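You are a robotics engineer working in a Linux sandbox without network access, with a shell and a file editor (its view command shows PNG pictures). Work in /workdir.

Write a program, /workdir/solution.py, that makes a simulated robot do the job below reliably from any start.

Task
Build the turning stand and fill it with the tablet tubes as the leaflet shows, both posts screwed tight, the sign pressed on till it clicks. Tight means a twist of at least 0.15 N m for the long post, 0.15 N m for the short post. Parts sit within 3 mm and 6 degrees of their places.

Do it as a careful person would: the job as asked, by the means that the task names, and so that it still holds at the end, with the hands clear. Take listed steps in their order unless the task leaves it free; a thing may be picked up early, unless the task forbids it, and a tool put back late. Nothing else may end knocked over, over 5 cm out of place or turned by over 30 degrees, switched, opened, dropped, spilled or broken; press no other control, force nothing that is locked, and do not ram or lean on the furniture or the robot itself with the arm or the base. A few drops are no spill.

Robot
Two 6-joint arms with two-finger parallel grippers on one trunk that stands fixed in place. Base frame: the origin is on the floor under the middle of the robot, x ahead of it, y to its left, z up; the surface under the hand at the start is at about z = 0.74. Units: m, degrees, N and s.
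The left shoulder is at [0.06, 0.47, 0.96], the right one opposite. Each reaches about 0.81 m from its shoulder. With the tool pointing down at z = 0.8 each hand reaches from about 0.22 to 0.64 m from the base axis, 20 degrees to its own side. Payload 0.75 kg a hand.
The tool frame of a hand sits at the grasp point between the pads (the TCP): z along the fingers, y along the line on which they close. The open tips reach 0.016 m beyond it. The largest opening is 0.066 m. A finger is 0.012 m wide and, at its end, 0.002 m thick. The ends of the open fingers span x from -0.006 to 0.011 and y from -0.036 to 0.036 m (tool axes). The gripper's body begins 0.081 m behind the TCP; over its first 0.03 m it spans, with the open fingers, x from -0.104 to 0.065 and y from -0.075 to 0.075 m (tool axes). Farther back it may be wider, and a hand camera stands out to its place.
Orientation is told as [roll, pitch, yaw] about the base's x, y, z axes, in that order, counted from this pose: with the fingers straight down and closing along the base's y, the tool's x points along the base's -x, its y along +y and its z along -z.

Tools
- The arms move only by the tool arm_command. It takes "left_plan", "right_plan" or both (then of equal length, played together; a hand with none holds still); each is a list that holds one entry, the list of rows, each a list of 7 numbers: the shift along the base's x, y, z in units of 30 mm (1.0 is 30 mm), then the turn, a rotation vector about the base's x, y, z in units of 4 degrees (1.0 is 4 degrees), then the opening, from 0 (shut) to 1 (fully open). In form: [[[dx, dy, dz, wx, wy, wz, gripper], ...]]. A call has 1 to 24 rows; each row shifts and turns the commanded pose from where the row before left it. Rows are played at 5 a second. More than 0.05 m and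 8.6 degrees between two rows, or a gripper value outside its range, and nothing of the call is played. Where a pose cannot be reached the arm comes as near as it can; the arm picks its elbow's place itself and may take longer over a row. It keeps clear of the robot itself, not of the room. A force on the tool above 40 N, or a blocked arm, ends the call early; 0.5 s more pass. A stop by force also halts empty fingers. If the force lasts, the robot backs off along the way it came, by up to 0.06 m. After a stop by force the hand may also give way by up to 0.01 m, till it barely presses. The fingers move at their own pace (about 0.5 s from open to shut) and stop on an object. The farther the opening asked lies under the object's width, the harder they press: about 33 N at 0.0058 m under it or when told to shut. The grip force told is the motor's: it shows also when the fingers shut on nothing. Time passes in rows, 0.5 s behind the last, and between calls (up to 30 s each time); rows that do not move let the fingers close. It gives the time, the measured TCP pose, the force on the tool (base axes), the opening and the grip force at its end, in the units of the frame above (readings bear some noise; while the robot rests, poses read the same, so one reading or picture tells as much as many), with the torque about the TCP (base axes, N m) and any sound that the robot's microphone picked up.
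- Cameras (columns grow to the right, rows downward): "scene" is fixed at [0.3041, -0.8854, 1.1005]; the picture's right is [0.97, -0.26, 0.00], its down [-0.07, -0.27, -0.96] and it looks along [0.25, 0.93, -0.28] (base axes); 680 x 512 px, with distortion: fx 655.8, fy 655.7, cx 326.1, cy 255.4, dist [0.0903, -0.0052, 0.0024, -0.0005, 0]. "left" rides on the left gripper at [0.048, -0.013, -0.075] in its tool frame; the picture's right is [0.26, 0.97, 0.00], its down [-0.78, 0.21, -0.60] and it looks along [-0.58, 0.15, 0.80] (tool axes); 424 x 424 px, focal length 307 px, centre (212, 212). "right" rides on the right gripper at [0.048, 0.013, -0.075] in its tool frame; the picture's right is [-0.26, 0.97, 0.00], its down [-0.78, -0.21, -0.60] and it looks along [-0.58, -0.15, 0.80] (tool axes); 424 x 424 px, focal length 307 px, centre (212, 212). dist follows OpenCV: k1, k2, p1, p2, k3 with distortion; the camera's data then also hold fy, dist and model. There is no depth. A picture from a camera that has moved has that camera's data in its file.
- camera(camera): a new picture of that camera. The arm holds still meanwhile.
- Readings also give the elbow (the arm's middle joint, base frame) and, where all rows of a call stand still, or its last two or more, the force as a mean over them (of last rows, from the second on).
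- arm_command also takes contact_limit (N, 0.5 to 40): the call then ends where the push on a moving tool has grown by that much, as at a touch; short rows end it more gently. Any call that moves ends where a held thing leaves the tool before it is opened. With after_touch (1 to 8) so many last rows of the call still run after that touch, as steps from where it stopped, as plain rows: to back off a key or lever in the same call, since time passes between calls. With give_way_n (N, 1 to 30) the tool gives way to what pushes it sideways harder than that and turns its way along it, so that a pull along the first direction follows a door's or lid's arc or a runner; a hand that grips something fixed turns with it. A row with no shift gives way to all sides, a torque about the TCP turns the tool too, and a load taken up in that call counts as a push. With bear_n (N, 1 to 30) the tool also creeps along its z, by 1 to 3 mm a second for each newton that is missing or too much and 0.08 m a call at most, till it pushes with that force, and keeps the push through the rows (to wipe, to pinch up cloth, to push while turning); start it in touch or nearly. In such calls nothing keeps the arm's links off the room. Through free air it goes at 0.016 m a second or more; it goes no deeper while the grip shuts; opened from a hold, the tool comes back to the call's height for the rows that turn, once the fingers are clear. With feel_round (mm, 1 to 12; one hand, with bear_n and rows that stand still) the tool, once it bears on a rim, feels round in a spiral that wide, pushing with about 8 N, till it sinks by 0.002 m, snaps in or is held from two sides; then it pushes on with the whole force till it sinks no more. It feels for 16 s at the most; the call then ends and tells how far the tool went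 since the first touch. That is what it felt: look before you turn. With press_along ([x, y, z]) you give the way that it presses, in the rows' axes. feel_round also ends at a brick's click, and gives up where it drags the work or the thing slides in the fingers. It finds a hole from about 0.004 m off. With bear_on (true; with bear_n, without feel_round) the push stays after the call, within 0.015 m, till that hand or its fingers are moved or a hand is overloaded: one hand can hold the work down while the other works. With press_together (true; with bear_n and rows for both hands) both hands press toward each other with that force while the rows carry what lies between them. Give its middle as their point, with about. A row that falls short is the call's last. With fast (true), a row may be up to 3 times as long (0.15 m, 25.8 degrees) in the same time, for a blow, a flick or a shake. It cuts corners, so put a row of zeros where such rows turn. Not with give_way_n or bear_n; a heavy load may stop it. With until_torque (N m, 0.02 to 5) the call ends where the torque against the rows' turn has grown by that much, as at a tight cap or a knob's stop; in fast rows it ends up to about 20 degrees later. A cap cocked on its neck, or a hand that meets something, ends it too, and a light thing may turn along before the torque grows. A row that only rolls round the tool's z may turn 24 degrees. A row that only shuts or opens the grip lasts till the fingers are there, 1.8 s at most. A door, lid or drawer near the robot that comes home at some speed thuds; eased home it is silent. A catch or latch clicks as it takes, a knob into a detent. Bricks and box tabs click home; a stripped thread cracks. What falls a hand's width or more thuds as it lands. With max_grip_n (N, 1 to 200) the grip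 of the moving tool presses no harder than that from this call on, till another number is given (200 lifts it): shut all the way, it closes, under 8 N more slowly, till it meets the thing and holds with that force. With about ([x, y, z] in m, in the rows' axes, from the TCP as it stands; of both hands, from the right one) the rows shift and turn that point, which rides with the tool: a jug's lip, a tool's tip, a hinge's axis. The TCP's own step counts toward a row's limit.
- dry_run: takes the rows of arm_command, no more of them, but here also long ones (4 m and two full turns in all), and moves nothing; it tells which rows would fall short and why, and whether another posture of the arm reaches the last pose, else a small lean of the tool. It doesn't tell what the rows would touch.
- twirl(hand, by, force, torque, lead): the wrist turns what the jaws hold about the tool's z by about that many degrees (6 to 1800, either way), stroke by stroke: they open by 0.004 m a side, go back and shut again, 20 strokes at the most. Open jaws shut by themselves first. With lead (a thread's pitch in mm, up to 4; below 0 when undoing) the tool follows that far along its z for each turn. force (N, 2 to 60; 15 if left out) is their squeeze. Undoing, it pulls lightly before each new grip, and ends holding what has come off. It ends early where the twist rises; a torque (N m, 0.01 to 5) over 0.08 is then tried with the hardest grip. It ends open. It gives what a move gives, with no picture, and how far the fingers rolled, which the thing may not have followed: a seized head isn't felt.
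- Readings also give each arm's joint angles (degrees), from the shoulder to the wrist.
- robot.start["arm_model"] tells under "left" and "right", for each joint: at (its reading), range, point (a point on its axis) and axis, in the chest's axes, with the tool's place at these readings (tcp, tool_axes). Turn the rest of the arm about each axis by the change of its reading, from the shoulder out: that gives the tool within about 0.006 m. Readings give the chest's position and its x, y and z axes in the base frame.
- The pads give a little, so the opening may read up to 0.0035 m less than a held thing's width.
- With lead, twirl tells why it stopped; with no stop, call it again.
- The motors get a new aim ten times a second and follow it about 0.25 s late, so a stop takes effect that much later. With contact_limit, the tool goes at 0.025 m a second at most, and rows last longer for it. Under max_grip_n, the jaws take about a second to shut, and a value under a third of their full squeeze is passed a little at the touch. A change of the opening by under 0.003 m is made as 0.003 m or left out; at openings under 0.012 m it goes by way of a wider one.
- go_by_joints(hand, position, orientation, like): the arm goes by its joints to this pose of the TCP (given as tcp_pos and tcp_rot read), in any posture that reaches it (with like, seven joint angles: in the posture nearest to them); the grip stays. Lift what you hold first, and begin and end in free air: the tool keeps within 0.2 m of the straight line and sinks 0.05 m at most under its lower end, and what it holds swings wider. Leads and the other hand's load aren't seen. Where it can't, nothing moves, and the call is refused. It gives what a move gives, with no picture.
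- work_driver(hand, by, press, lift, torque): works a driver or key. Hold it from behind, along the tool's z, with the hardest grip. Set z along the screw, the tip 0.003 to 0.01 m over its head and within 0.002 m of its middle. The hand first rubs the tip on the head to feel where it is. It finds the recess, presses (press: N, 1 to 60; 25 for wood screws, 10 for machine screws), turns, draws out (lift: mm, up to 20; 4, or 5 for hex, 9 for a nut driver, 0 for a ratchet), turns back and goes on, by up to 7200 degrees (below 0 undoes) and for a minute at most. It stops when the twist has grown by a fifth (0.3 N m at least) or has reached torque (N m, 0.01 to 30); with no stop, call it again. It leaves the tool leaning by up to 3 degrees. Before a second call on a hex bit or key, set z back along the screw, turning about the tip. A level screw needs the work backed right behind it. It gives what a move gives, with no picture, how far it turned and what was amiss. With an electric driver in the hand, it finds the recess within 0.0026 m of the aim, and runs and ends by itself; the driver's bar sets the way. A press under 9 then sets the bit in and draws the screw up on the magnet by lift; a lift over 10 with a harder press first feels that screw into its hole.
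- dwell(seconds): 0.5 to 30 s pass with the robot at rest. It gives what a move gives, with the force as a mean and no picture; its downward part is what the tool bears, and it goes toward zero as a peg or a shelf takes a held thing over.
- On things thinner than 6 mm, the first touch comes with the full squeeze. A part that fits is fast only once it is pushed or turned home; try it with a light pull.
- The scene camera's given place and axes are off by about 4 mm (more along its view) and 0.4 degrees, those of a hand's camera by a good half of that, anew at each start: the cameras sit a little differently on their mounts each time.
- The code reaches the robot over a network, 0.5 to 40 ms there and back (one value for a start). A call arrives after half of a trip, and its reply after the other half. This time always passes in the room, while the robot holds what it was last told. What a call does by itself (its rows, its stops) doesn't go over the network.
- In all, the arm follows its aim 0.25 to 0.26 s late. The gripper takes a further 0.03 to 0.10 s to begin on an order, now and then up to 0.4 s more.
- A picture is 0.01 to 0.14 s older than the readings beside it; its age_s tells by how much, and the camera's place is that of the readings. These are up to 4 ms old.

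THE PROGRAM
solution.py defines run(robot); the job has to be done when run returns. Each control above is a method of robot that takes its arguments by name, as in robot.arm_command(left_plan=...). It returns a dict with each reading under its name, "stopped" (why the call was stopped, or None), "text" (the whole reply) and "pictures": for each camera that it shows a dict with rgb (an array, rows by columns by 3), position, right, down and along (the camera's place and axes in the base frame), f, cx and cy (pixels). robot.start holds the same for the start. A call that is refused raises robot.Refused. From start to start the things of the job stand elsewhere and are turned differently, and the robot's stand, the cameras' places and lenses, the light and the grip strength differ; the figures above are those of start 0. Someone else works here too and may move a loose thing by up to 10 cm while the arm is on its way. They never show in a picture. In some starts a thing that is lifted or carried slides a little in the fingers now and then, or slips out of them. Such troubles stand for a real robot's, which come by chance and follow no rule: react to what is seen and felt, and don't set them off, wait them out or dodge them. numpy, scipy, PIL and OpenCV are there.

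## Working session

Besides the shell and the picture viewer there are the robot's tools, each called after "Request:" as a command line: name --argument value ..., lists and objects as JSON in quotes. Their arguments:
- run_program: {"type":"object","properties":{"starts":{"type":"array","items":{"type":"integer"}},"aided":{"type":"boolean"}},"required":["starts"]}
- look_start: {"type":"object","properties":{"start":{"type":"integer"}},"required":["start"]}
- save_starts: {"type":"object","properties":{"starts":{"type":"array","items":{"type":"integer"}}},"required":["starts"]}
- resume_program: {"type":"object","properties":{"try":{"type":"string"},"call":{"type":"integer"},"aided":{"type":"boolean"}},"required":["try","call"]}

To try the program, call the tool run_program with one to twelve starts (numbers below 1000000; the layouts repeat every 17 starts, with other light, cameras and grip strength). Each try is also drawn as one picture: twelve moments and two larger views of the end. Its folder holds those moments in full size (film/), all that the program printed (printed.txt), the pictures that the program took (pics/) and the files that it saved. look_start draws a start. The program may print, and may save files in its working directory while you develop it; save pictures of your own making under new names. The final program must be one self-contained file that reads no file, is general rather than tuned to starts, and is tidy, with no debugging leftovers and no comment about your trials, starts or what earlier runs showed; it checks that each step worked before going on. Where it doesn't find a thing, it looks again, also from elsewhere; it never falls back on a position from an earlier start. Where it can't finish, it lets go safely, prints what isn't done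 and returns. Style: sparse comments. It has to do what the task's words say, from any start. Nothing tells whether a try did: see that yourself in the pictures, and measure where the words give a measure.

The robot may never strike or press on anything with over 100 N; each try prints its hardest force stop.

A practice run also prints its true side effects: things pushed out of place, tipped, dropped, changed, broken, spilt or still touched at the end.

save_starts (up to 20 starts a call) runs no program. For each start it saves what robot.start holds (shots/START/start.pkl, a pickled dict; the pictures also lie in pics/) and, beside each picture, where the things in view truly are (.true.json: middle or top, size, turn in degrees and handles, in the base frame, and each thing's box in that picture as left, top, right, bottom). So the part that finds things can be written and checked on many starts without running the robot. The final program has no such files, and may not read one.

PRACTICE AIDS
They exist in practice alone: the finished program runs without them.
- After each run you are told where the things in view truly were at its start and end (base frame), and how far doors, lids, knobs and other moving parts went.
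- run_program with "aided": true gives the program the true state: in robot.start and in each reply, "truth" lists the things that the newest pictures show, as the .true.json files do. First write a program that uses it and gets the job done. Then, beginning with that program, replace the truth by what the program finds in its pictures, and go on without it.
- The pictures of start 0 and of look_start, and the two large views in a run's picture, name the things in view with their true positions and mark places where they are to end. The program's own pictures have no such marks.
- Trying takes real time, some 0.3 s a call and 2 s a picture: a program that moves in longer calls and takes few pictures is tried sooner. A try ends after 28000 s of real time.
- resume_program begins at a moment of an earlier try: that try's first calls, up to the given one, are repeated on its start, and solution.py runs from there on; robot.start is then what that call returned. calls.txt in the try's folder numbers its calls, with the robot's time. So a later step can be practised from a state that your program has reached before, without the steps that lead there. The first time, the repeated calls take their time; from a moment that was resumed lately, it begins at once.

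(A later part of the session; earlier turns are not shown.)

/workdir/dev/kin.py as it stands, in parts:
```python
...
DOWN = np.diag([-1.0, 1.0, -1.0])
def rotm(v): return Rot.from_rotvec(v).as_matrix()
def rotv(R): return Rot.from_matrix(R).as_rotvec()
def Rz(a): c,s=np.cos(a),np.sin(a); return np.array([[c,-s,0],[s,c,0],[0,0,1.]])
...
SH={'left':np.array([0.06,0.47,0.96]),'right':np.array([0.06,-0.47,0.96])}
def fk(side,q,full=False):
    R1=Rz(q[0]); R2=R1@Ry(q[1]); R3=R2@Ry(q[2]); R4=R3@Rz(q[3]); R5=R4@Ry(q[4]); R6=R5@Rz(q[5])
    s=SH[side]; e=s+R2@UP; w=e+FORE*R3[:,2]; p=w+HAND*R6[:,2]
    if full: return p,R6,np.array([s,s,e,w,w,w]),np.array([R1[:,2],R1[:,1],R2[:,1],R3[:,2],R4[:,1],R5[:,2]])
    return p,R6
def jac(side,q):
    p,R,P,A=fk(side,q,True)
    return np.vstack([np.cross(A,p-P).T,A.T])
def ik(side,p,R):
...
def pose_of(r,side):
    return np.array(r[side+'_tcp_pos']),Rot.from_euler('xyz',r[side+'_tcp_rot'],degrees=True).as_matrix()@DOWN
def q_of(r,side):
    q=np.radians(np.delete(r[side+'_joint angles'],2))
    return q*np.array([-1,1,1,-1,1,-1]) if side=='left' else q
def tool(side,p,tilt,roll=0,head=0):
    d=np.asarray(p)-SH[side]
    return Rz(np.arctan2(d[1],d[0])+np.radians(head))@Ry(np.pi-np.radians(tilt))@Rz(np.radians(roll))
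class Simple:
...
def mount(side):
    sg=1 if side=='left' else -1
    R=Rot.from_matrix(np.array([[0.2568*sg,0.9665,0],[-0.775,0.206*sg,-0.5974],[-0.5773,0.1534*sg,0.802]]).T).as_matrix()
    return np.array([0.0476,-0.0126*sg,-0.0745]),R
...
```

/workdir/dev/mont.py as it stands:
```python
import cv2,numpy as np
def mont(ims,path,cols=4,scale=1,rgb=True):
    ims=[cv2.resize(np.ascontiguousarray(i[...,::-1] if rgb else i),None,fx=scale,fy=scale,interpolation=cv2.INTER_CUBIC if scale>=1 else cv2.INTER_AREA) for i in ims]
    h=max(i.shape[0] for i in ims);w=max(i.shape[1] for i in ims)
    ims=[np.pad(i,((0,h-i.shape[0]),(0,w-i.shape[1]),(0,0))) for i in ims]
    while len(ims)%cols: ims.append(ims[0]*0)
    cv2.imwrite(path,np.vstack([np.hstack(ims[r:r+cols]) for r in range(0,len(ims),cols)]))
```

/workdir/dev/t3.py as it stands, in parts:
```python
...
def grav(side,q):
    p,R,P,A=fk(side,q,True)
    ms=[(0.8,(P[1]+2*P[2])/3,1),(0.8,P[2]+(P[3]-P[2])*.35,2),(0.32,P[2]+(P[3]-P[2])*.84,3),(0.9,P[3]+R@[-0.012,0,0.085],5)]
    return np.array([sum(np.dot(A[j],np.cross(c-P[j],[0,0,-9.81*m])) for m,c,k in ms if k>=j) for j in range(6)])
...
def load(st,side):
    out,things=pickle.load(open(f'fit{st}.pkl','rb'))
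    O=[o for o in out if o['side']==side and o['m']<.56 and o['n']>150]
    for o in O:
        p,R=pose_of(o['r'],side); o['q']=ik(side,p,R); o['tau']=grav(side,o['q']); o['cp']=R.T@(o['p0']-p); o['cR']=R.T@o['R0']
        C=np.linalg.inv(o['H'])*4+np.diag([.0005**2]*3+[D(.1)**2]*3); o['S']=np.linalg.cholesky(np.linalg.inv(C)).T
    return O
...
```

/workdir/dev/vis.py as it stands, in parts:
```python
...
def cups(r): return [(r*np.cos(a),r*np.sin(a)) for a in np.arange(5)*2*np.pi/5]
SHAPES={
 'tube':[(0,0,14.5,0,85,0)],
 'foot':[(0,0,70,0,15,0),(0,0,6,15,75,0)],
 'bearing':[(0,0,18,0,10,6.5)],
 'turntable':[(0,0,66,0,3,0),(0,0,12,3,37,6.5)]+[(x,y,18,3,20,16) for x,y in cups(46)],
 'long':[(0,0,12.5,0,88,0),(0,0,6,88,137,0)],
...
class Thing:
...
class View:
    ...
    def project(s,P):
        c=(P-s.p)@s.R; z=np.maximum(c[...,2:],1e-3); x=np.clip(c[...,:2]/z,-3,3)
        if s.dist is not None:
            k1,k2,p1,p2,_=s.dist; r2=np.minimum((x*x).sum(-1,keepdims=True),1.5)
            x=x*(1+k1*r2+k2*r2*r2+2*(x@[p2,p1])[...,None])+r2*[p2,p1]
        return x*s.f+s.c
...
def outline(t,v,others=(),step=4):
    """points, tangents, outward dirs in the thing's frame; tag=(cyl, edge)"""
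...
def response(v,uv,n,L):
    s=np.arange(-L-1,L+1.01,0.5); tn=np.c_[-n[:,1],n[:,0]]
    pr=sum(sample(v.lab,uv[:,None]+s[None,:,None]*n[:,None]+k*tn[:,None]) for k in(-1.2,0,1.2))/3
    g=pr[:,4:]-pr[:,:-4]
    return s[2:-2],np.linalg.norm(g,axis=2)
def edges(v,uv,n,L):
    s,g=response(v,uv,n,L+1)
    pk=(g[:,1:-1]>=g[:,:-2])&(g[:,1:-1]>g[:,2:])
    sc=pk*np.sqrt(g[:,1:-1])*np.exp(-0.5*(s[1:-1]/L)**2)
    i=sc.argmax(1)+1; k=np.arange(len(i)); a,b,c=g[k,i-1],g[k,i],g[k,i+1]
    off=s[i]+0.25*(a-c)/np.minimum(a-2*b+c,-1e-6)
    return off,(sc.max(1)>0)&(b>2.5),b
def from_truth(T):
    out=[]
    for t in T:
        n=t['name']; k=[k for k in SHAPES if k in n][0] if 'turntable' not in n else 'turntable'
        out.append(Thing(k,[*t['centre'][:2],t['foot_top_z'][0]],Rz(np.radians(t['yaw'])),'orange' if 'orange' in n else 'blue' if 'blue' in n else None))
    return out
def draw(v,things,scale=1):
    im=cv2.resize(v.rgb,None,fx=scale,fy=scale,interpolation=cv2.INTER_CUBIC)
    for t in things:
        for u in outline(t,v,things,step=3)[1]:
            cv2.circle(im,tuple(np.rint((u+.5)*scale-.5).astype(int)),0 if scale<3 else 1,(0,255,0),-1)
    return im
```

View /workdir/v/a.png

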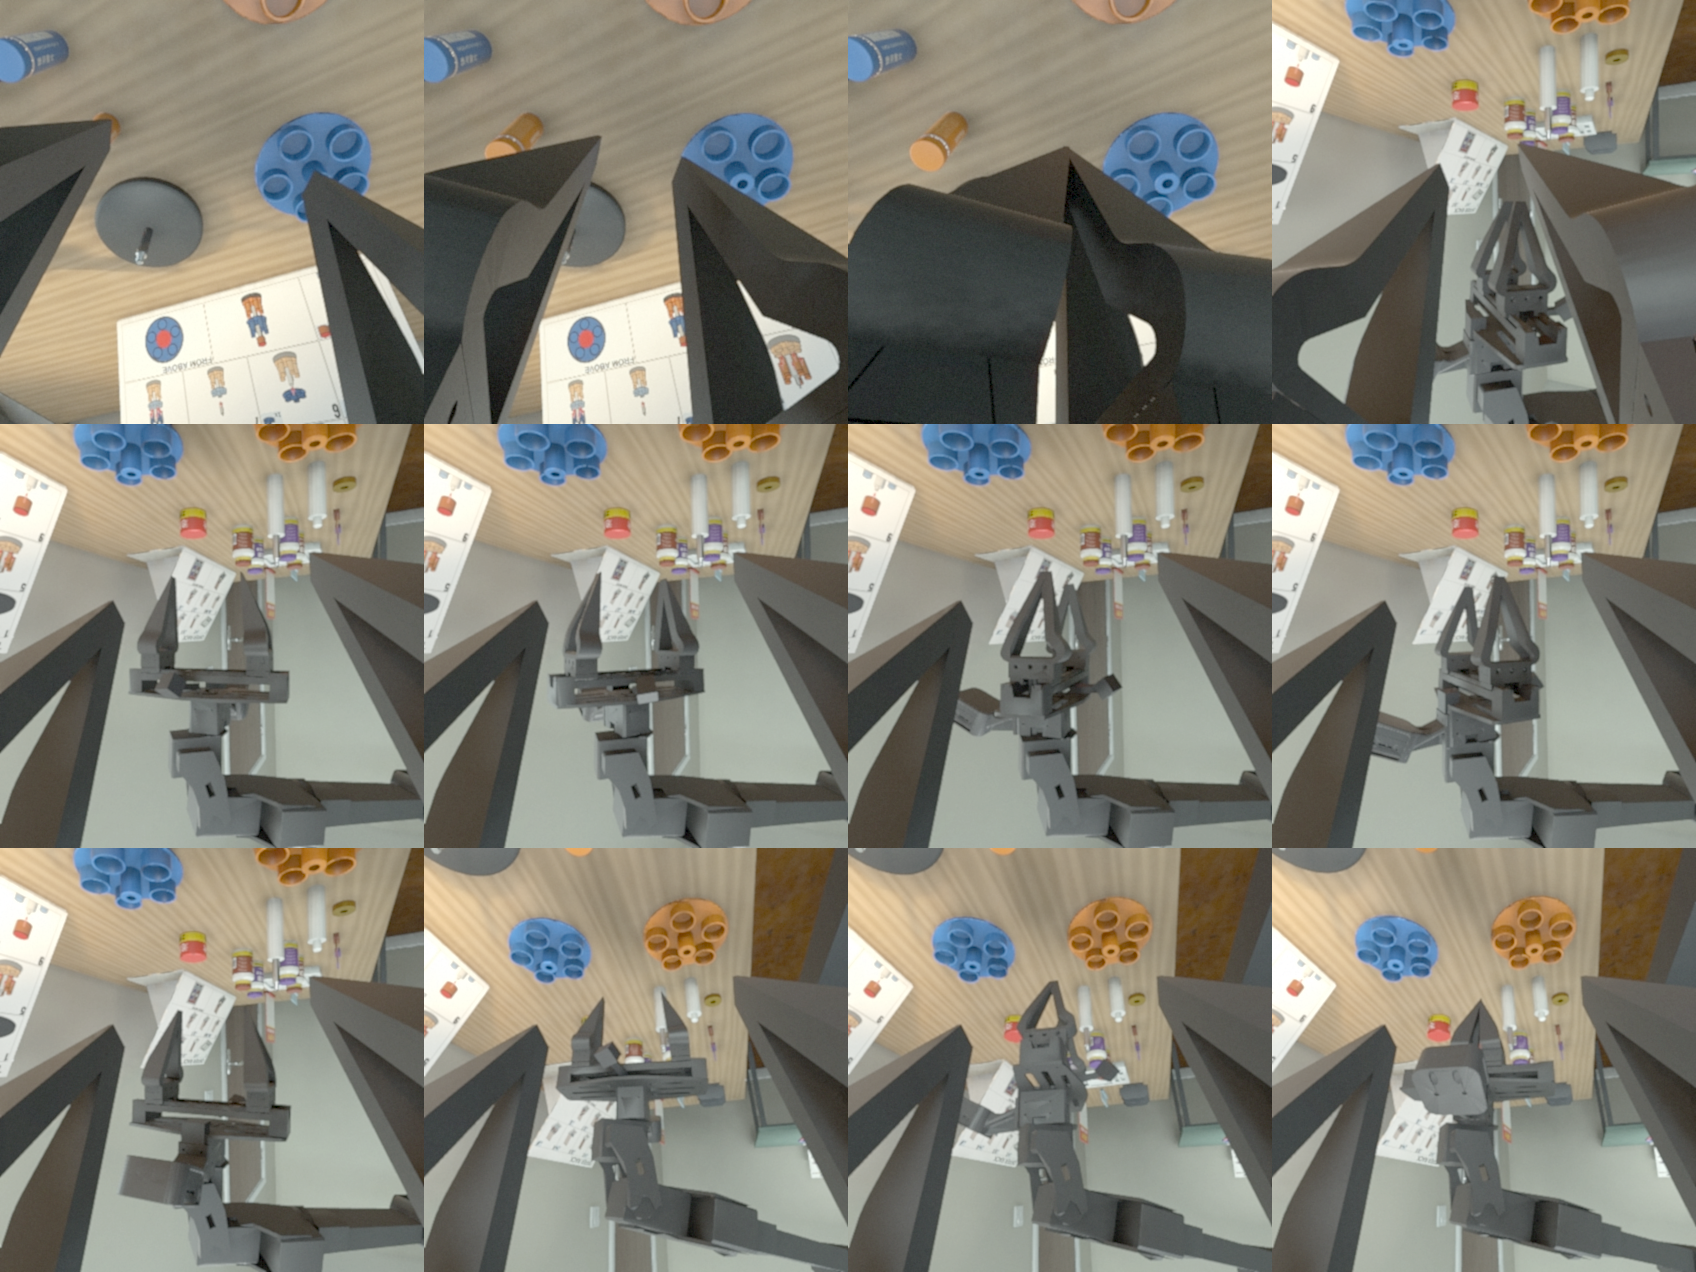

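```bash
cd /workdir/dev; cat > ba.py <<'E'
from vis import *
import vis,pickle
from t3 import grav
D=np.radians
SIG=np.r_[[.006]*3,D([.4]*3),D([.6,.6,.6,4,4,4]),D([.1,.1,.5,.5]),[.003]*3,D([.4]*3),.01,.02]
NAMES='base(mm) 0:3 rot 3:6 off 6:12 comp 12:16 mount 16:19 mrot 19:22 f k'
def finger_mask(v,side,w):
    mp,mR=mount(side); m=np.zeros((424,424),np.uint8)
    for s in (1,-1):
        P=np.array([(x,s*(w/2+y),z) for z,x0,x1,t in ((.016,-.003,.008,.002),(-.05,-.028,.031,.024),(-.062,-.028,.031,.026)) for x in(x0,x1) for y in (0,t)])
        c=(P-mp)@mR; uv=c[:,:2]/np.maximum(c[:,2:],.002)*307+211.5
        cv2.fillConvexPoly(m,cv2.convexHull(uv.astype(np.int32)),1)
    return cv2.dilate(m,np.ones((15,15)))
def place(v,x):
    tau=v.tau; q=v.q+x[6:12]+np.r_[0,x[12:16]*tau[1:5],0]+v.slack
    p,R,P,A=fk(v.side,q,True); B=rotm(x[3:6]); s=SH[v.side]
    P=s+x[:3]+(P-s)@B.T; A=A@B.T; p=s+x[:3]+B@(p-s); R=B@R
    mp,mR=mount(v.side); v.tp,v.tR=p,R; v.p=p+R@(mp+x[16:19]); v.R=R@rotm(x[19:22])@mR
    v.f=np.array([307.,307.])*(1+x[22]); v.dist=np.array([x[23],0,0,0,0])
    I=np.eye(3); Z=0*I; Jq=np.c_[np.cross(A,v.p-P),A]
    v.J=np.vstack([np.c_[I,Z],np.c_[np.cross(I,v.p-P[0]),I],Jq,Jq[1:5]*tau[1:5,None],np.c_[R.T,Z],np.c_[Z,R.T]]).T; v.Jq=Jq.T
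def run(views,things,X,Ls=(3,2,2,1.5),slack=D(.15),sig=SIG,keep=None):
    sides=list(SH); n=48+3*len(things); p0=[t.p0 for t in things]
    for L in Ls:
        H=np.zeros((n+6*len(views),)*2); b=np.zeros(len(H)); rec=[]
        for vi,v in enumerate(views):
            place(v,X[v.side]); v.res=[]
            for ti,t in enumerate(things):
                if ti in v.skip: continue
                P,uv,nn,G,O=outline(t,v,things)
                if len(P)<8: continue
                off,ok,mag=edges(v,uv,nn,L)
                if keep: ok&=keep(t,G)
                if ok.sum()<8: continue
                W=(t.p+P@t.R.T)[ok]; uv,nn,r=uv[ok],nn[ok],-off[ok]
                g=np.stack([((v.project(W+1e-6*e)-uv)*nn).sum(1) for e in np.eye(3)],1)/1e-6
                C=np.c_[-g,-np.cross(W-v.p,g)]; rad=((uv-v.c)*nn).sum(1)
                J=np.c_[C@v.J,rad,rad*(((uv-v.c)/307)**2).sum(1),g[:,:2],np.cross(W-t.p,g)[:,2]*(t.kind=='turntable')*(G[ok,0]>1),C@v.Jq]
                idx=np.r_[24*sides.index(v.side)+np.arange(24),48+3*ti+np.arange(3),n+6*vi+np.arange(6)]
                w=1/(1+(r/(L/4))**2)/0.7**2
                H[np.ix_(idx,idx)]+=J.T@(J*w[:,None]); b[idx]+=J.T@(w*r); v.res+=list(r)
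                rec.append((t.kind,G[ok],r,(g*(O[ok]@t.R.T)).sum(1),g[:,2],g@t.R,P[ok]))
        pr=np.r_[sig,sig,[.0004,.0004,.1]*len(things),np.tile(np.ones(6)*slack,len(views))]
        cur=np.r_[X['left'],X['right'],np.concatenate([[*(t.p-t.p0)[:2],0] for t in things]),np.concatenate([v.slack for v in views])]
        H+=np.diag(1/pr**2); b+=cur/pr**2; d=-np.linalg.solve(H,b)
        for i,s in enumerate(sides): X[s]=X[s]+d[24*i:24*i+24]
        for i,t in enumerate(things): t.p[:2]+=d[48+3*i:50+3*i]; t.R=Rz(d[50+3*i])@t.R
        for i,v in enumerate(views): v.slack=v.slack+d[n+6*i:n+6*i+6]; place(v,X[v.side])
    return rec,np.sqrt(np.diag(np.linalg.inv(H)))
def show(x): return 'base %s rot %s off %s comp %s mnt %s %s f%% %s'%(x[:3]*1e3,np.degrees(x[3:6]),np.degrees(x[6:12]),np.degrees(x[12:16]),x[16:19]*1e3,np.degrees(x[19:22]),x[22:]*100)
def mk(e):
    v=View(e['pic']); v.side=s=e['side']; v.r=e['r']; v.q=ik(s,*pose_of(e['r'],s)); v.tau=grav(s,v.q); v.slack=np.zeros(6); v.skip=(); v.mask=finger_mask(v,s,e['r'][s+'_width']); return v
def init(st):
    import t3
    from scipy.optimize import least_squares
    X={}
    for side in SH:
        O=t3.load(st,side)
        class V: pass
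        def res(y):
            x=np.r_[y*SIG[:22],0,0]; r=[y]
            for o in O:
                v=V(); v.side=side; v.q=o['q']; v.tau=o['tau']; v.slack=0; place(v,x)
                r.append(o['S']@np.r_[o['v'].p-v.p,rotv(o['v'].R@v.R.T)])
            return np.concatenate(r)
        X[side]=np.r_[least_squares(res,np.zeros(22),loss='soft_l1',max_nfev=10).x*SIG[:22],0,0]
    return X
def dims(rec,apply=True):
    for kind,sh in SHAPES.items():
        R=[r for r in rec if r[0]==kind]
        if not R: continue
        G,r,go,gz,g,P=[np.concatenate([a[i] for a in R]) for i in range(1,7)]
        for k in range(min(len(sh),3)):
            m=(G[:,0]==k) if (k<2 or kind!='turntable') else G[:,0]>=2
            e=G[m,1]; cen=np.array(sh)[G[m,0],:2]; cen=cen/np.maximum(np.linalg.norm(cen,axis=1,keepdims=True),1e-9)
            A=np.c_[go[m]*(e==0),gz[m]*((e==0)|(e==2)),go[m]*(e==3),go[m]*(e==1),gz[m]*(e==1),go[m]*(e==2),(g[m,:2]*cen).sum(1)]/1000; y=-r[m]; w=np.ones(len(y))
            for it in range(8):
                c=np.linalg.solve(A.T@(A*w[:,None])+np.eye(7)*.5,A.T@(w*y)); w=1/(1+((y-A@c)/.3)**2)
            s=sh[k]
            print('%10s %d n%6d med %.2f | top r %.2f z %.2f | side r %.2f | bottom r %.2f z %.2f | inner %.2f | ring %.2f'%(kind,k,len(y),np.median(abs(y-A@c)),s[2]+c[0],s[4]+c[1],s[2]+c[2],s[2]+c[3],s[3]+c[4],s[5]+c[5],np.hypot(*s[:2])+c[6]))
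E
cat > t6.py <<'E'
from ba import *
from mont import *
import os
np.set_printoptions(precision=2,suppress=True,linewidth=220,floatmode='fixed',sign='-')
SHAPES.update({'foot':[(0,0,70,0,15,0),(0,0,6,15,64,0),(0,0,4,64,75.5,0)],'long':[(0,0,12.5,0,88,0),(0,0,6,88,126,0),(0,0,4,126,137.5,0)],'sign':[(0,0,26,0,44,0)],
 'turntable':[(0,0,66,0,3,0),(0,0,13,3,37,6.5)]+[(x,y,18,3,18,15.5) for x,y in cups(44)]})
if not os.path.exists('X0.pkl'): pickle.dump({st:init(st) for st in (0,3,9)},open('X0.pkl','wb'))
X0=pickle.load(open('X0.pkl','rb')); rec=[]; out={}
for st in (0,3,9):
    d=pickle.load(open(f'../runs/004_start{st}/log.pkl','rb')); things=from_truth(d['truth'])
    views=[mk(e) for e in d['log'] if e['cam']!='scene']
    if st==3:
        things.append(Thing('sign',[.607,.438,.74]))
        L=[e for e in pickle.load(open('../runs/005_start3/log.pkl','rb'))['log'] if e['tag'] not in('hull','hull2','finger')]
        views+=[mk(L[i]) for i in (0,1,2,3,4,5,6,11,12,13,18,19,20,25)]
    for t in things: t.p0=t.p.copy()
    X=X0[st]; run(views,things,X,(4,4,3),slack=D(.05)); r,sd=run(views,things,X,(4,3,3,2,2),slack=D(.2)); rec+=r
    for s in SH:
        print(st,s,show(X[s])); S=np.degrees([v.slack for v in views if v.side==s]); 
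        dp=np.array([jac(s,v.q)@v.slack for v in views if v.side==s])
        print('   slack',S.std(0),'tcp mm',dp[:,:3].std(0)*1e3,'deg',np.degrees(dp[:,3:].std(0)),'res',np.median(np.abs(np.concatenate([v.res for v in views if v.side==s]))).round(2))
    out[st]=X
    if st==3: mont([draw(views[i],things,2) for i in (-13,-11,-9,-5,-3,-1)],'../v/a.png',3,.75)
print('sd',show(sd[:24]))
dims(rec); pickle.dump(out,open('X1.pkl','wb'))
E
time python3 t6.py
```

```text
0 left base [-1.78  6.51  4.93] rot [-0.72 -0.38  0.11] off [ 0.25  0.14  0.58 -1.93 -1.61 -1.50] comp [0.02 0.05 0.24 0.26] mnt [-0.85 -0.10  4.42] [-0.14  0.29 -0.01] f% [-0.75 -0.20]
   slack [0.07 0.10 0.08 0.10 0.11 0.10] tcp mm [0.49 0.35 0.87] deg [0.08 0.07 0.07] res 0.51
0 right base [-6.28  1.08  5.75] rot [ 0.39 -0.71  0.12] off [ 0.28  0.63 -0.13 -1.61 -1.34  0.92] comp [0.05 0.03 0.66 0.13] mnt [ 3.67  3.09 -2.01] [-0.17  0.05 -0.02] f% [0.12 0.35]
   slack [0.13 0.11 0.13 0.10 0.10 0.12] tcp mm [0.79 1.08 1.08] deg [0.14 0.16 0.08] res 0.39
3 left base [-1.65  0.94 -1.49] rot [-0.07 -0.08 -0.15] off [-0.34 -0.30 -0.30  1.39 -0.10  0.58] comp [0.03 0.02 0.17 0.11] mnt [-0.40  0.07  1.32] [-0.05  0.05  0.01] f% [-0.36 -0.04]
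   slack [0.07 0.12 0.08 0.09 0.11 0.11] tcp mm [0.55 0.43 0.80] deg [0.10 0.10 0.08] res 0.51
3 right base [ 2.21 -0.69  2.80] rot [ 0.57 -0.56 -0.22] off [-0.50  0.73 -0.34  1.51  1.46 -1.76] comp [ 0.03 -0.00  0.62  0.14] mnt [ 2.98  0.91 -1.19] [ 0.00  0.34 -0.02] f% [-0.20  0.49]
   slack [0.10 0.09 0.10 0.08 0.05 0.11] tcp mm [0.58 0.72 0.84] deg [0.09 0.14 0.07] res 0.44
9 left base [ 8.79 -3.56  5.36] rot [-0.32 -0.21 -0.32] off [-0.72 -0.01  0.23  4.25  2.70  3.44] comp [0.05 0.03 0.62 0.51] mnt [-1.65 -0.72  2.27] [0.11 0.09 0.05] f% [0.21 0.38]
   slack [0.09 0.09 0.09 0.09 0.10 0.12] tcp mm [0.78 0.57 0.66] deg [0.10 0.11 0.08] res 0.49
9 right base [ 7.36 -5.13  3.68] rot [ 0.45 -0.11 -0.15] off [-0.34  0.21 -0.09  1.88  2.07  0.30] comp [0.03 0.02 0.21 0.20] mnt [-1.38  0.26 -1.61] [-0.13  0.28 -0.01] f% [0.04 0.43]
   slack [0.07 0.09 0.11 0.08 0.05 0.10] tcp mm [0.50 0.51 0.86] deg [0.09 0.13 0.07] res 0.42
sd base [0.72 0.73 1.22] rot [0.14 0.14 0.33] off [0.34 0.25 0.36 0.13 0.15 0.41] comp [0.02 0.08 0.32 0.26] mnt [0.28 0.39 0.77] [0.04 0.04 0.40] f% [0.06 0.06]
      tube 0 n 46733 med 0.28 | top r 14.57 z 84.83 | side r 14.23 | bottom r 14.34 z 2.73 | inner 0.00 | ring 0.00
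      foot 0 n 13998 med 0.19 | top r 70.06 z 13.91 | side r 70.18 | bottom r 70.11 z 2.45 | inner 0.00 | ring 0.00
      foot 1 n  2573 med 0.34 | top r 5.98 z 64.78 | side r 5.70 | bottom r 6.00 z 15.00 | inner 0.00 | ring 0.00
      foot 2 n  1892 med 0.59 | top r 3.80 z 76.18 | side r 3.93 | bottom r 4.00 z 64.00 | inner 0.00 | ring 0.00
   bearing 0 n  1057 med 0.26 | top r 17.91 z 9.70 | side r 17.62 | bottom r 17.65 z 0.80 | inner 5.53 | ring 0.00
 turntable 0 n 15292 med 0.26 | top r 66.40 z 2.81 | side r 66.14 | bottom r 66.13 z 1.98 | inner 0.00 | ring 0.00
 turntable 1 n  5483 med 0.36 | top r 12.93 z 37.01 | side r 12.74 | bottom r 13.00 z 3.00 | inner 5.37 | ring 0.00
 turntable 2 n 17396 med 1.19 | top r 18.09 z 17.69 | side r 18.26 | bottom r 18.00 z 3.00 | inner 15.62 | ring 44.02
      long 0 n  1519 med 0.29 | top r 12.58 z 89.49 | side r 12.56 | bottom r 12.69 z 0.26 | inner 0.00 | ring 0.00
      long 1 n   601 med 0.38 | top r 5.93 z 125.74 | side r 5.91 | bottom r 6.00 z 88.00 | inner 0.00 | ring 0.00
      long 2 n   411 med 0.56 | top r 3.59 z 137.62 | side r 3.88 | bottom r 4.00 z 126.00 | inner 0.00 | ring 0.00
     short 0 n  1005 med 0.33 | top r 12.73 z 76.14 | side r 12.33 | bottom r 12.34 z 0.24 | inner 0.00 | ring 0.00
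     short 1 n   416 med 0.38 | top r 6.01 z 89.04 | side r 5.61 | bottom r 6.00 z 78.00 | inner 0.00 | ring 0.00
      sign 0 n   729 med 0.53 | top r 26.35 z 43.63 | side r 26.11 | bottom r 26.18 z 1.74 | inner 0.00 | ring 0.00
real	1m2.241s
user	1m1.897s
sys	0m1.219s
```

```bash
cd /workdir/dev; cat > t6.py <<'E'
from ba import *
from mont import *
import os
np.set_printoptions(precision=2,suppress=True,linewidth=220,floatmode='fixed',sign='-')
SHAPES.update({'tube':[(0,0,14.4,0,85,0)],'foot':[(0,0,70,0,14,0),(0,0,5.9,14,64,0),(0,0,4,64,76,0)],'long':[(0,0,12.5,0,90,0),(0,0,5.9,90,126,0),(0,0,4,126,138,0)],'sign':[(0,0,26,0,44,0)],'short':[(0,0,12.5,0,76,0),(0,0,6,76,89,0)],'bearing':[(0,0,18,0,10,6.2)],
 'turntable':[(0,0,66.2,0,3,0),(0,0,13,3,37,6.2)]+[(x,y,18,3,18,15.5) for x,y in cups(44)]})
def keep(t,G): return ~((G[:,1]==1)&(t.kind in('tube','turntable','foot')))
if __name__=='__main__':
  X0=pickle.load(open('X1.pkl','rb')); rec=[]; out={}
  for st in (3,):
    d=pickle.load(open(f'../runs/004_start{st}/log.pkl','rb')); things=from_truth(d['truth'])
    views=[mk(e) for e in d['log'] if e['cam']!='scene']
    if st==3:
        things.append(Thing('sign',[.607,.438,.74]))
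        L=[e for e in pickle.load(open('../runs/005_start3/log.pkl','rb'))['log'] if e['tag'] not in('hull','hull2','finger')]
        views+=[mk(L[i]) for i in (0,1,2,3,4,5,6,11,12,13,18,19,20,25)]
    for t in things: t.p0=t.p.copy()
    X=X0[st]; run(views,things,X,(3,3,2),slack=D(.1),keep=lambda t,G:keep(t,G)&((t.kind!='turntable')|(G[:,0]<2)))
    for t in things:
        if t.kind=='turntable':
            sc=[]; R0=t.R
            for a in range(0,72,3):
                t.R=Rz(D(a))@R0; s=0
                for v in views[:36:4]:
                    P,uv,n,G,O=outline(t,v)
                    if len(P): s+=response(v,uv,n,1)[1].max(1)[G[:,0]>1].sum()
                sc.append(s)
            print(np.argmax(sc)*3); t.R=Rz(D(np.argmax(sc)*3))@R0
    r,sd=run(views,things,X,(3,3,2,2),slack=D(.1),keep=keep); rec+=r
    if st==3: mont([draw(views[i],things,3)[y:y+800,x:x+900] for i,x,y in ((-13,200,0),(-11,200,0),(-5,200,470),(-3,200,0))],'../v/a.png',2,1)
  dims(rec)
E
time python3 t6.py
```

```text
54
54
      tube 0 n 12999 med 0.28 | top r 14.48 z 84.97 | side r 14.20 | bottom r 14.40 z 0.00 | inner 0.00 | ring 0.00
      foot 0 n  3219 med 0.19 | top r 69.71 z 13.85 | side r 69.87 | bottom r 70.00 z 0.00 | inner 0.00 | ring 0.00
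      foot 1 n   876 med 0.33 | top r 6.04 z 64.48 | side r 5.70 | bottom r 5.90 z 14.00 | inner 0.00 | ring 0.00
      foot 2 n   554 med 0.55 | top r 3.83 z 76.23 | side r 4.09 | bottom r 4.00 z 64.00 | inner 0.00 | ring 0.00
   bearing 0 n   395 med 0.24 | top r 18.05 z 9.51 | side r 17.65 | bottom r 17.48 z 0.22 | inner 5.70 | ring 0.00
 turntable 0 n  3765 med 0.25 | top r 66.31 z 3.03 | side r 66.08 | bottom r 66.20 z 0.00 | inner 0.00 | ring 0.00
 turntable 1 n  2106 med 0.35 | top r 12.99 z 36.73 | side r 12.80 | bottom r 13.00 z 3.00 | inner 5.38 | ring 0.00
 turntable 2 n 11573 med 0.82 | top r 17.47 z 18.76 | side r 17.68 | bottom r 18.00 z 3.00 | inner 15.64 | ring 44.28
      long 0 n   649 med 0.32 | top r 12.70 z 90.07 | side r 12.54 | bottom r 12.54 z -0.06 | inner 0.00 | ring 0.00
      long 1 n   221 med 0.65 | top r 5.75 z 126.09 | side r 5.58 | bottom r 5.90 z 90.00 | inner 0.00 | ring 0.00
      long 2 n   164 med 0.83 | top r 3.76 z 137.78 | side r 3.64 | bottom r 4.00 z 126.00 | inner 0.00 | ring 0.00
     short 0 n   334 med 0.31 | top r 12.88 z 74.98 | side r 12.36 | bottom r 12.31 z -0.38 | inner 0.00 | ring 0.00
     short 1 n   119 med 0.35 | top r 5.87 z 88.33 | side r 5.78 | bottom r 6.00 z 76.00 | inner 0.00 | ring 0.00
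      sign 0 n   732 med 0.52 | top r 26.32 z 43.63 | side r 26.13 | bottom r 26.19 z 1.22 | inner 0.00 | ring 0.00
real	0m17.425s
user	0m17.615s
sys	0m0.252s
```

View /workdir/v/a.png

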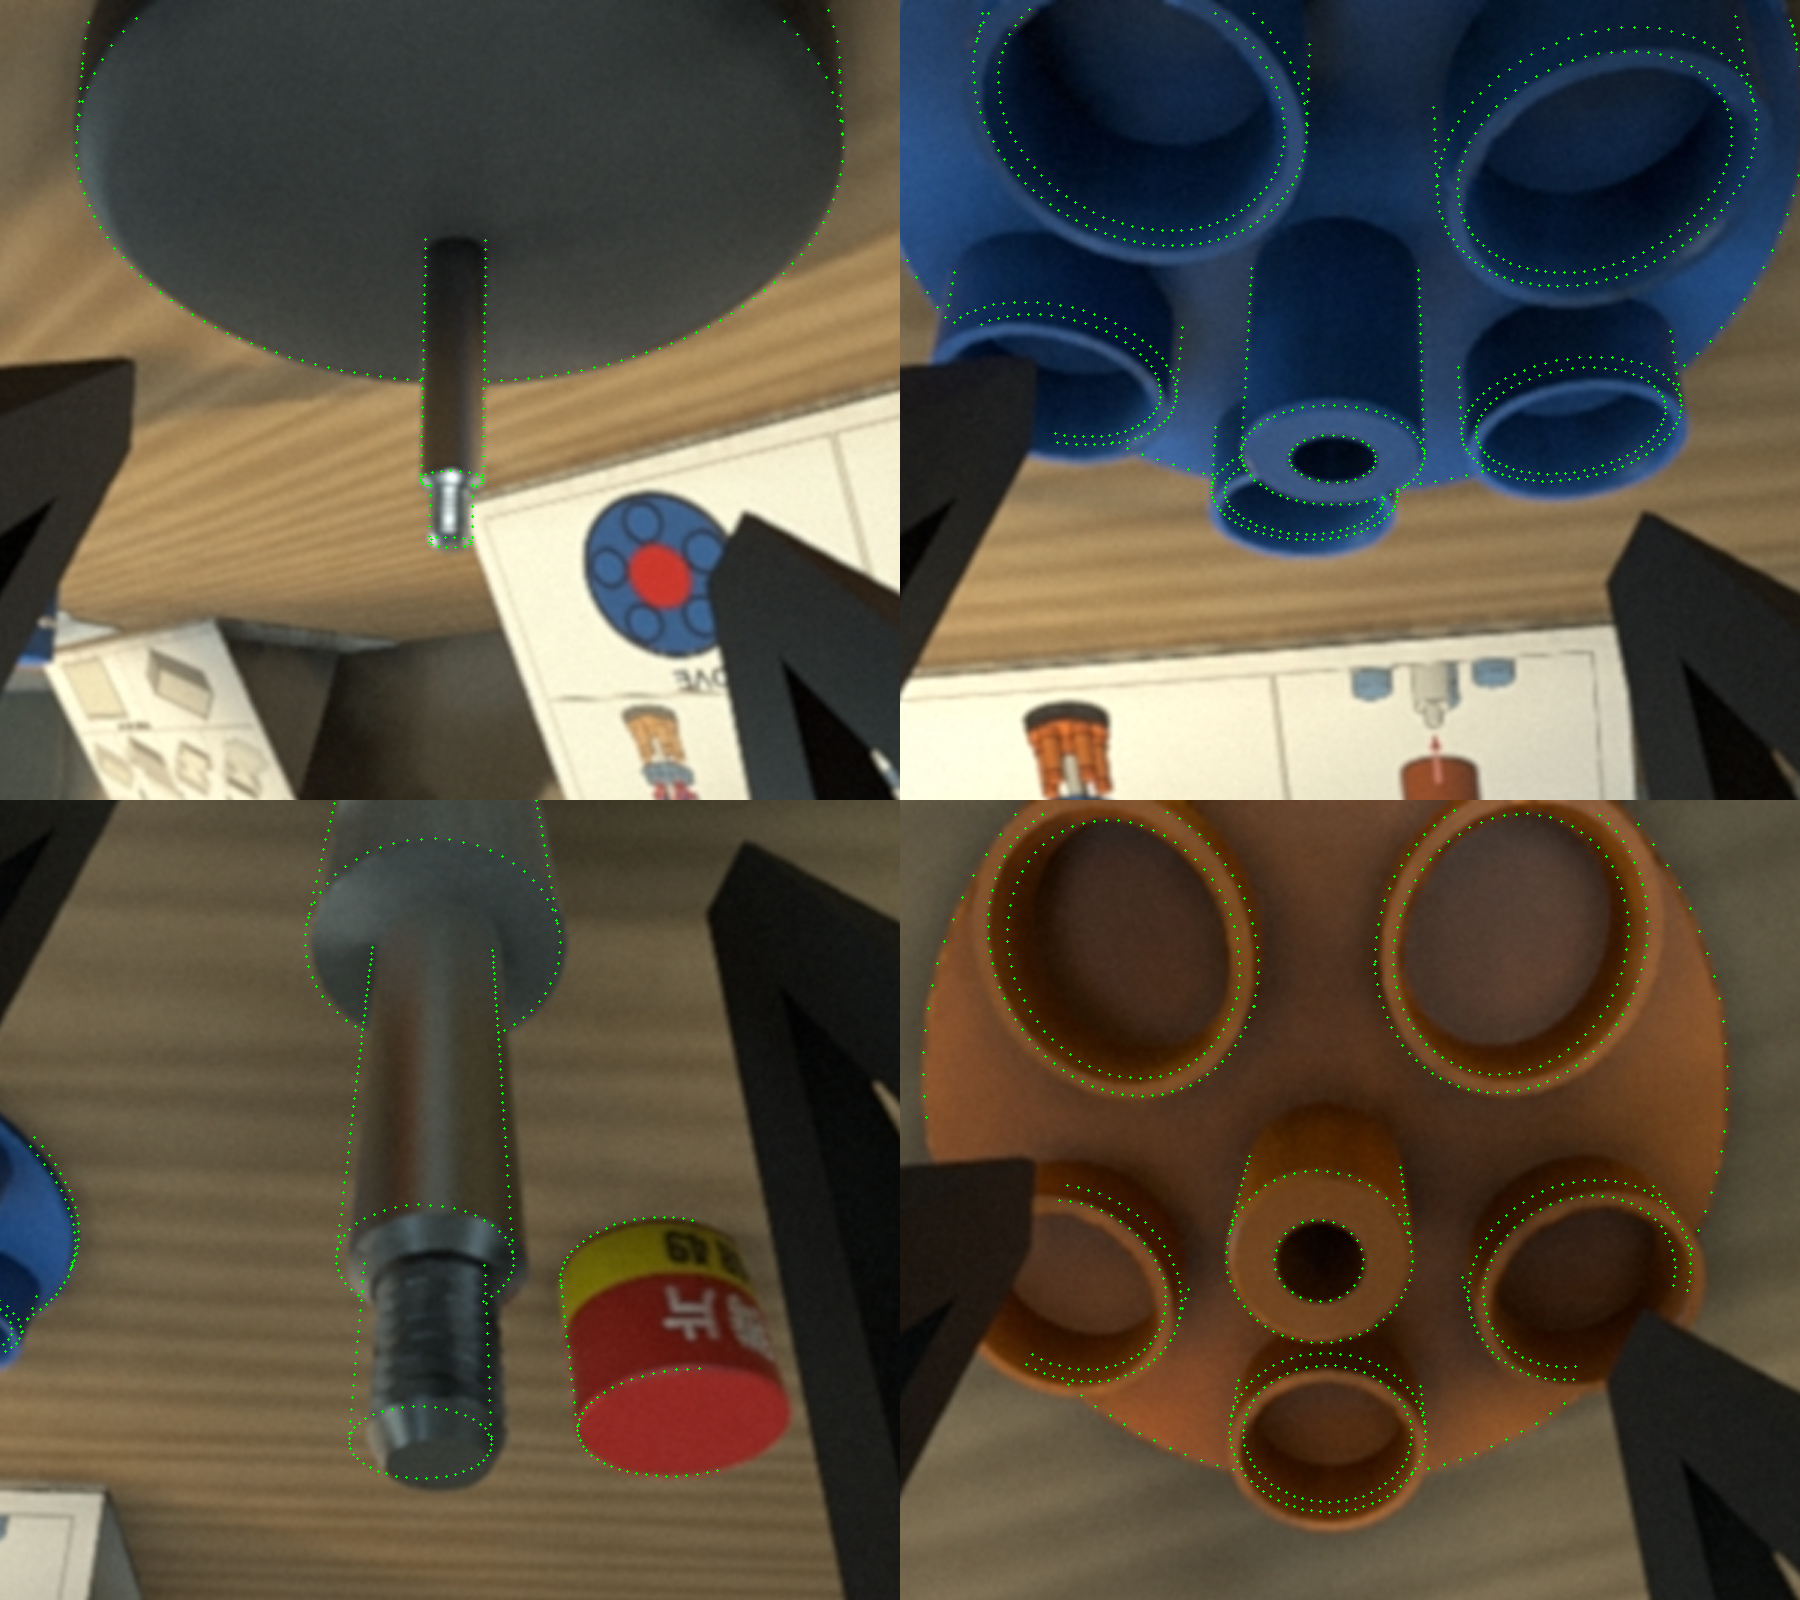

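```bash
cd /workdir; cat > solution.py <<'E'
import sys; sys.path.insert(0,'/workdir/dev')
from kin import *
import pickle,time
D=np.radians
def run(robot):
    log=[]; rng=np.random.default_rng(1)
    A={s:Simple(robot,s) for s in ('left','right')}
    def rec(side,tag):
        a=A[side]; log.append(dict(side=side,tag=tag,r={k:v for k,v in a.r.items() if k not in('pictures','truth')},qc=ik(side,a.p,a.R)))
    for side,a in A.items():
        sg=1 if side=='left' else -1
        p=np.array([0.33,0.47*sg,1.08]); a.go(p,DOWN); a.r=robot.go_by_joints(hand=side,position=p.tolist(),orientation=[0,0,0]); rec(side,'anchor')
    for side,a in A.items():
        sg=1 if side=='left' else -1; n=0
        while n<14:
            p=np.array([rng.uniform(.28,.62),sg*rng.uniform(.05,.42),rng.uniform(.95,1.08)])
            R=tool(side,p,rng.uniform(-15,45),rng.uniform(-60,60),rng.uniform(-45,45)); q=ik(side,p,R)
            if q is None or q[2]<D(35) or q[4]<0.3 or q[4]>2.1: continue
            n+=1
            s=rng.choice([-1,1],6)
            for k in (1,-1):
                a.go(*fk(side,q-k*s*D(2.5)),hold=1); a.go(*fk(side,q)); rec(side,('edge',k*s,0)); a.go(a.p,a.R); rec(side,('edge',k*s,1))
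            if n%7==0:
                a.go(a.p,a.R,hold=20); rec(side,('edge',k*s,2))
                for i in range(12): q=q-s*D(.04); a.go(*fk(side,q)); rec(side,('creep',-s,i))
        p=np.array([0.33,0.47*sg,1.08]); a.go(p,DOWN)
    pickle.dump(dict(log=log),open('log.pkl','wb'))
E
```

```text
(no output)
```

Request:
run_program --starts '[3,9]' --aided true

```text
start 3: the program ran to its end; ended at 243 s after 226 calls; force stops 0; side effects: none; picture: runs/006_start3/film.png
truly, at the start (base frame, m): stand foot middle [0.559, -0.003, 0.778], turned -137.0 degrees; brass bearing middle [0.329, 0.438, 0.745], turned -9.0 degrees; orange turntable middle [0.357, 0.248, 0.759], turned -75.0 degrees; orange tablet tube middle [0.426, 0.026, 0.782], turned 109.0 degrees; orange tablet tube middle [0.383, -0.261, 0.782], turned 83.0 degrees; orange tablet tube middle [0.395, -0.332, 0.782], turned -77.0 degrees; orange tablet tube middle [0.425, -0.17, 0.782], turned 101.0 degrees; orange tablet tube middle [0.328, -0.047, 0.782], turned -13.0 degrees; blue turntable middle [0.574, 0.211, 0.759], turned -78.0 degrees; blue tablet tube middle [0.539, -0.205, 0.782], turned 69.0 degrees; blue tablet tube middle [0.355, -0.183, 0.782], turned -94.0 degrees; blue tablet tube middle [0.456, -0.382, 0.782], turned 123.0 degrees; blue tablet tube middle [0.455, -0.318, 0.782], turned -98.0 degrees; blue tablet tube middle [0.343, 0.026, 0.782], turned -140.0 degrees; long post middle [0.428, 0.375, 0.809], turned -81.0 degrees; short post middle [0.366, 0.367, 0.784], turned -34.0 degrees
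truly, at the end (base frame, m): stand foot middle [0.559, -0.003, 0.778], turned -137.0 degrees; brass bearing middle [0.329, 0.438, 0.745], turned -9.0 degrees; orange turntable middle [0.357, 0.248, 0.759], turned -75.0 degrees; orange tablet tube middle [0.426, 0.026, 0.782], turned 109.0 degrees; orange tablet tube middle [0.383, -0.261, 0.782], turned 83.0 degrees; orange tablet tube middle [0.395, -0.332, 0.782], turned -77.0 degrees; orange tablet tube middle [0.425, -0.17, 0.782], turned 101.0 degrees; orange tablet tube middle [0.328, -0.047, 0.782], turned -13.0 degrees; blue turntable middle [0.574, 0.211, 0.759], turned -78.0 degrees; blue tablet tube middle [0.539, -0.205, 0.782], turned 69.0 degrees; blue tablet tube middle [0.355, -0.183, 0.782], turned -94.0 degrees; blue tablet tube middle [0.456, -0.382, 0.782], turned 123.0 degrees; blue tablet tube middle [0.455, -0.318, 0.782], turned -98.0 degrees; blue tablet tube middle [0.343, 0.026, 0.782], turned -140.0 degrees; long post middle [0.428, 0.375, 0.809], turned -81.0 degrees; short post middle [0.366, 0.367, 0.784], turned -34.0 degrees

start 9: the program ran to its end; ended at 247 s after 226 calls; force stops 0; side effects: none; picture: runs/006_start9/film.png
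truly, at the start (base frame, m): stand foot middle [0.397, 0.141, 0.778], turned -165.0 degrees; brass bearing middle [0.409, 0.501, 0.745], turned -1.0 degrees; orange turntable middle [0.452, 0.311, 0.759], turned -88.0 degrees; orange tablet tube middle [0.316, -0.001, 0.782], turned -157.0 degrees; orange tablet tube middle [0.494, -0.027, 0.782], turned -23.0 degrees; orange tablet tube middle [0.352, -0.188, 0.782], turned -11.0 degrees; orange tablet tube middle [0.412, -0.138, 0.782], turned 122.0 degrees; orange tablet tube middle [0.619, -0.056, 0.782], turned -104.0 degrees; blue turntable middle [0.593, 0.112, 0.759], turned 143.0 degrees; blue tablet tube middle [0.491, -0.291, 0.782], turned 173.0 degrees; blue tablet tube middle [0.422, -0.025, 0.782], turned -134.0 degrees; blue tablet tube middle [0.462, -0.207, 0.782], turned -170.0 degrees; blue tablet tube middle [0.481, -0.14, 0.782], turned -3.0 degrees; blue tablet tube middle [0.323, -0.137, 0.782], turned -172.0 degrees; long post middle [0.466, 0.456, 0.809], turned -119.0 degrees; short post middle [0.322, 0.336, 0.784], turned -16.0 degrees
truly, at the end (base frame, m): stand foot middle [0.397, 0.141, 0.778], turned -165.0 degrees; brass bearing middle [0.409, 0.501, 0.745], turned -1.0 degrees; orange turntable middle [0.452, 0.311, 0.759], turned -88.0 degrees; orange tablet tube middle [0.316, -0.001, 0.782], turned -157.0 degrees; orange tablet tube middle [0.494, -0.027, 0.782], turned -23.0 degrees; orange tablet tube middle [0.352, -0.188, 0.782], turned -11.0 degrees; orange tablet tube middle [0.412, -0.138, 0.782], turned 122.0 degrees; orange tablet tube middle [0.619, -0.056, 0.782], turned -104.0 degrees; blue turntable middle [0.593, 0.112, 0.759], turned 143.0 degrees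; blue tablet tube middle [0.491, -0.291, 0.782], turned 173.0 degrees; blue tablet tube middle [0.422, -0.025, 0.782], turned -134.0 degrees; blue tablet tube middle [0.462, -0.207, 0.782], turned -170.0 degrees; blue tablet tube middle [0.481, -0.14, 0.782], turned -3.0 degrees; blue tablet tube middle [0.323, -0.137, 0.782], turned -172.0 degrees; long post middle [0.466, 0.456, 0.809], turned -119.0 degrees; short post middle [0.322, 0.336, 0.784], turned -16.0 degrees
```

```bash
cd /workdir/dev; cat > t7.py <<'E'
from kin import *
from t3 import grav
import pickle
np.set_printoptions(precision=2,suppress=True,linewidth=220,floatmode='fixed',sign=' ')
for st in (3,9):
    log=pickle.load(open(f'../runs/006_start{st}/log.pkl','rb'))['log']
    for side in SH:
        print(st,side)
        get=lambda k:[e for e in log if e['side']==side and e['tag'][0]=='edge' and e['tag'][2]==k]
        qq=lambda L:np.array([ik(side,*pose_of(e['r'],side)) for e in L])
        L=get(1); Q=qq(L); U=np.degrees([e['qc'] for e in L]-Q); S=np.array([e['tag'][1] for e in L]); T=np.array([grav(side,q) for q in Q])
        print('  late',(np.degrees(Q-qq(get(0)))*S).mean(0),'ik-vs-read',np.degrees(Q-[q_of(e['r'],side) for e in L]).std(0),'4s',np.degrees(qq(get(2))-Q[[13,27]])[0]*S[13])
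        for j in range(6):
            X=np.c_[S[:,j],T[:,j],S[:,j]*abs(T[:,j]),S[:,j]*0+1]; c=np.linalg.lstsq(X,U[:,j],rcond=1e-6)[0]
            print('  J',j+1,'band,sag,load,const',c,'res %.3f'%(U[:,j]-X@c).std(),'tau',np.array([T[:,j].min(),T[:,j].max()]))
    for e in [e for e in log if e['tag'][0]=='creep'][:12*(st==3)]:
        print(np.degrees(e['qc']-ik(e['side'],*pose_of(e['r'],e['side']))))
E
python3 t7.py
```

```text
3 left
  late [ 0.02  0.08  0.09  0.12  0.05  0.08] ik-vs-read [ 0.03  0.04  0.05  0.06  0.04  0.06] 4s [-0.02  0.05  0.15 -0.10  0.03 -0.12]
  J 1 band,sag,load,const [ 0.21  0.00  0.00  0.02] res 0.159 tau [ 0.00  0.00]
  J 2 band,sag,load,const [ 0.15 -0.10  0.06 -0.24] res 0.166 tau [ 2.87  9.83]
  J 3 band,sag,load,const [-0.65  0.07  0.24 -0.93] res 0.229 tau [ 4.11  4.70]
  J 4 band,sag,load,const [ 0.05 -0.64  0.37 -0.04] res 0.198 tau [-0.28  0.24]
  J 5 band,sag,load,const [ 0.09 -0.70  0.29  0.15] res 0.242 tau [-0.05  0.51]
  J 6 band,sag,load,const [ 0.36 -1.93 -7.36  0.01] res 0.207 tau [-0.04  0.04]
3 right
  late [ 0.02  0.07  0.10  0.07  0.08  0.08] ik-vs-read [ 0.04  0.05  0.05  0.07  0.05  0.07] 4s [-0.04  0.08  0.16 -0.06 -0.05 -0.07]
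  J 1 band,sag,load,const [ 0.15  0.00  0.00 -0.05] res 0.157 tau [ 0.00  0.00]
  J 2 band,sag,load,const [ 0.14 -0.07  0.06 -0.42] res 0.162 tau [  1.08  11.21]
  J 3 band,sag,load,const [-0.10 -0.37  0.13  0.98] res 0.264 tau [ 4.08  4.75]
  J 4 band,sag,load,const [ 0.14 -0.61 -0.30  0.04] res 0.186 tau [-0.42  0.42]
  J 5 band,sag,load,const [ 0.09 -0.07  0.13 -0.07] res 0.188 tau [ 0.03  0.50]
  J 6 band,sag,load,const [ 0.16 -1.61  6.39 -0.04] res 0.281 tau [-0.03  0.04]
[-0.16 -0.31 -0.98  0.22 -0.42 -0.44]
[-0.19 -0.29 -0.98  0.25 -0.48 -0.47]
[-0.17 -0.44 -1.04  0.17 -0.43 -0.34]
[-0.30 -0.47 -0.89  0.45 -0.55 -0.65]
[-0.29 -0.48 -0.90 -0.01 -0.37 -0.48]
[-0.32 -0.46 -0.90  0.02 -0.44 -0.51]
[-0.26 -0.44 -0.90 -0.10 -0.49 -0.26]
[-0.26 -0.41 -1.04 -0.09 -0.42 -0.26]
[-0.26 -0.46 -0.82 -0.10 -0.55 -0.31]
[-0.34 -0.42 -0.87  0.07 -0.53 -0.42]
[-0.26 -0.42 -0.83 -0.09 -0.65 -0.27]
[-0.30 -0.59 -0.61  0.05 -0.68 -0.33]
9 left
  late [ 0.02  0.08  0.09  0.11  0.08  0.02] ik-vs-read [ 0.03  0.04  0.07  0.08  0.06  0.08] 4s [ 0.07 -0.01  0.04  0.06  0.16  0.07]
  J 1 band,sag,load,const [ 0.17  0.00  0.00 -0.02] res 0.255 tau [ 0.00  0.00]
  J 2 band,sag,load,const [ 0.06 -0.06  0.08 -0.64] res 0.300 tau [ 2.91  9.83]
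  J 3 band,sag,load,const [ 3.30 -0.18 -0.65  0.15] res 0.410 tau [ 4.10  4.70]
  J 4 band,sag,load,const [ 0.15 -0.21 -1.25 -0.06] res 0.236 tau [-0.29  0.24]
  J 5 band,sag,load,const [ 0.11 -0.47  0.14  0.22] res 0.253 tau [-0.06  0.51]
  J 6 band,sag,load,const [ 0.32 -0.84  0.24 -0.05] res 0.430 tau [-0.04  0.04]
9 right
  late [ 0.02  0.07  0.13  0.10  0.09  0.06] ik-vs-read [ 0.05  0.03  0.04  0.07  0.06  0.09] 4s [ 0.01  0.06  0.09 -0.07  0.05 -0.12]
  J 1 band,sag,load,const [ 0.17  0.00  0.00  0.03] res 0.282 tau [ 0.00  0.00]
  J 2 band,sag,load,const [ 0.24 -0.13  0.05 -0.03] res 0.249 tau [  1.04  11.24]
  J 3 band,sag,load,const [-0.57  0.10  0.22 -1.01] res 0.361 tau [ 4.08  4.75]
  J 4 band,sag,load,const [ 0.13 -0.45 -0.34 -0.00] res 0.268 tau [-0.42  0.41]
  J 5 band,sag,load,const [ 0.07 -0.38  0.23  0.02] res 0.258 tau [ 0.03  0.50]
  J 6 band,sag,load,const [ 0.35 -2.69 -1.28  0.04] res 0.445 tau [-0.03  0.04]
```

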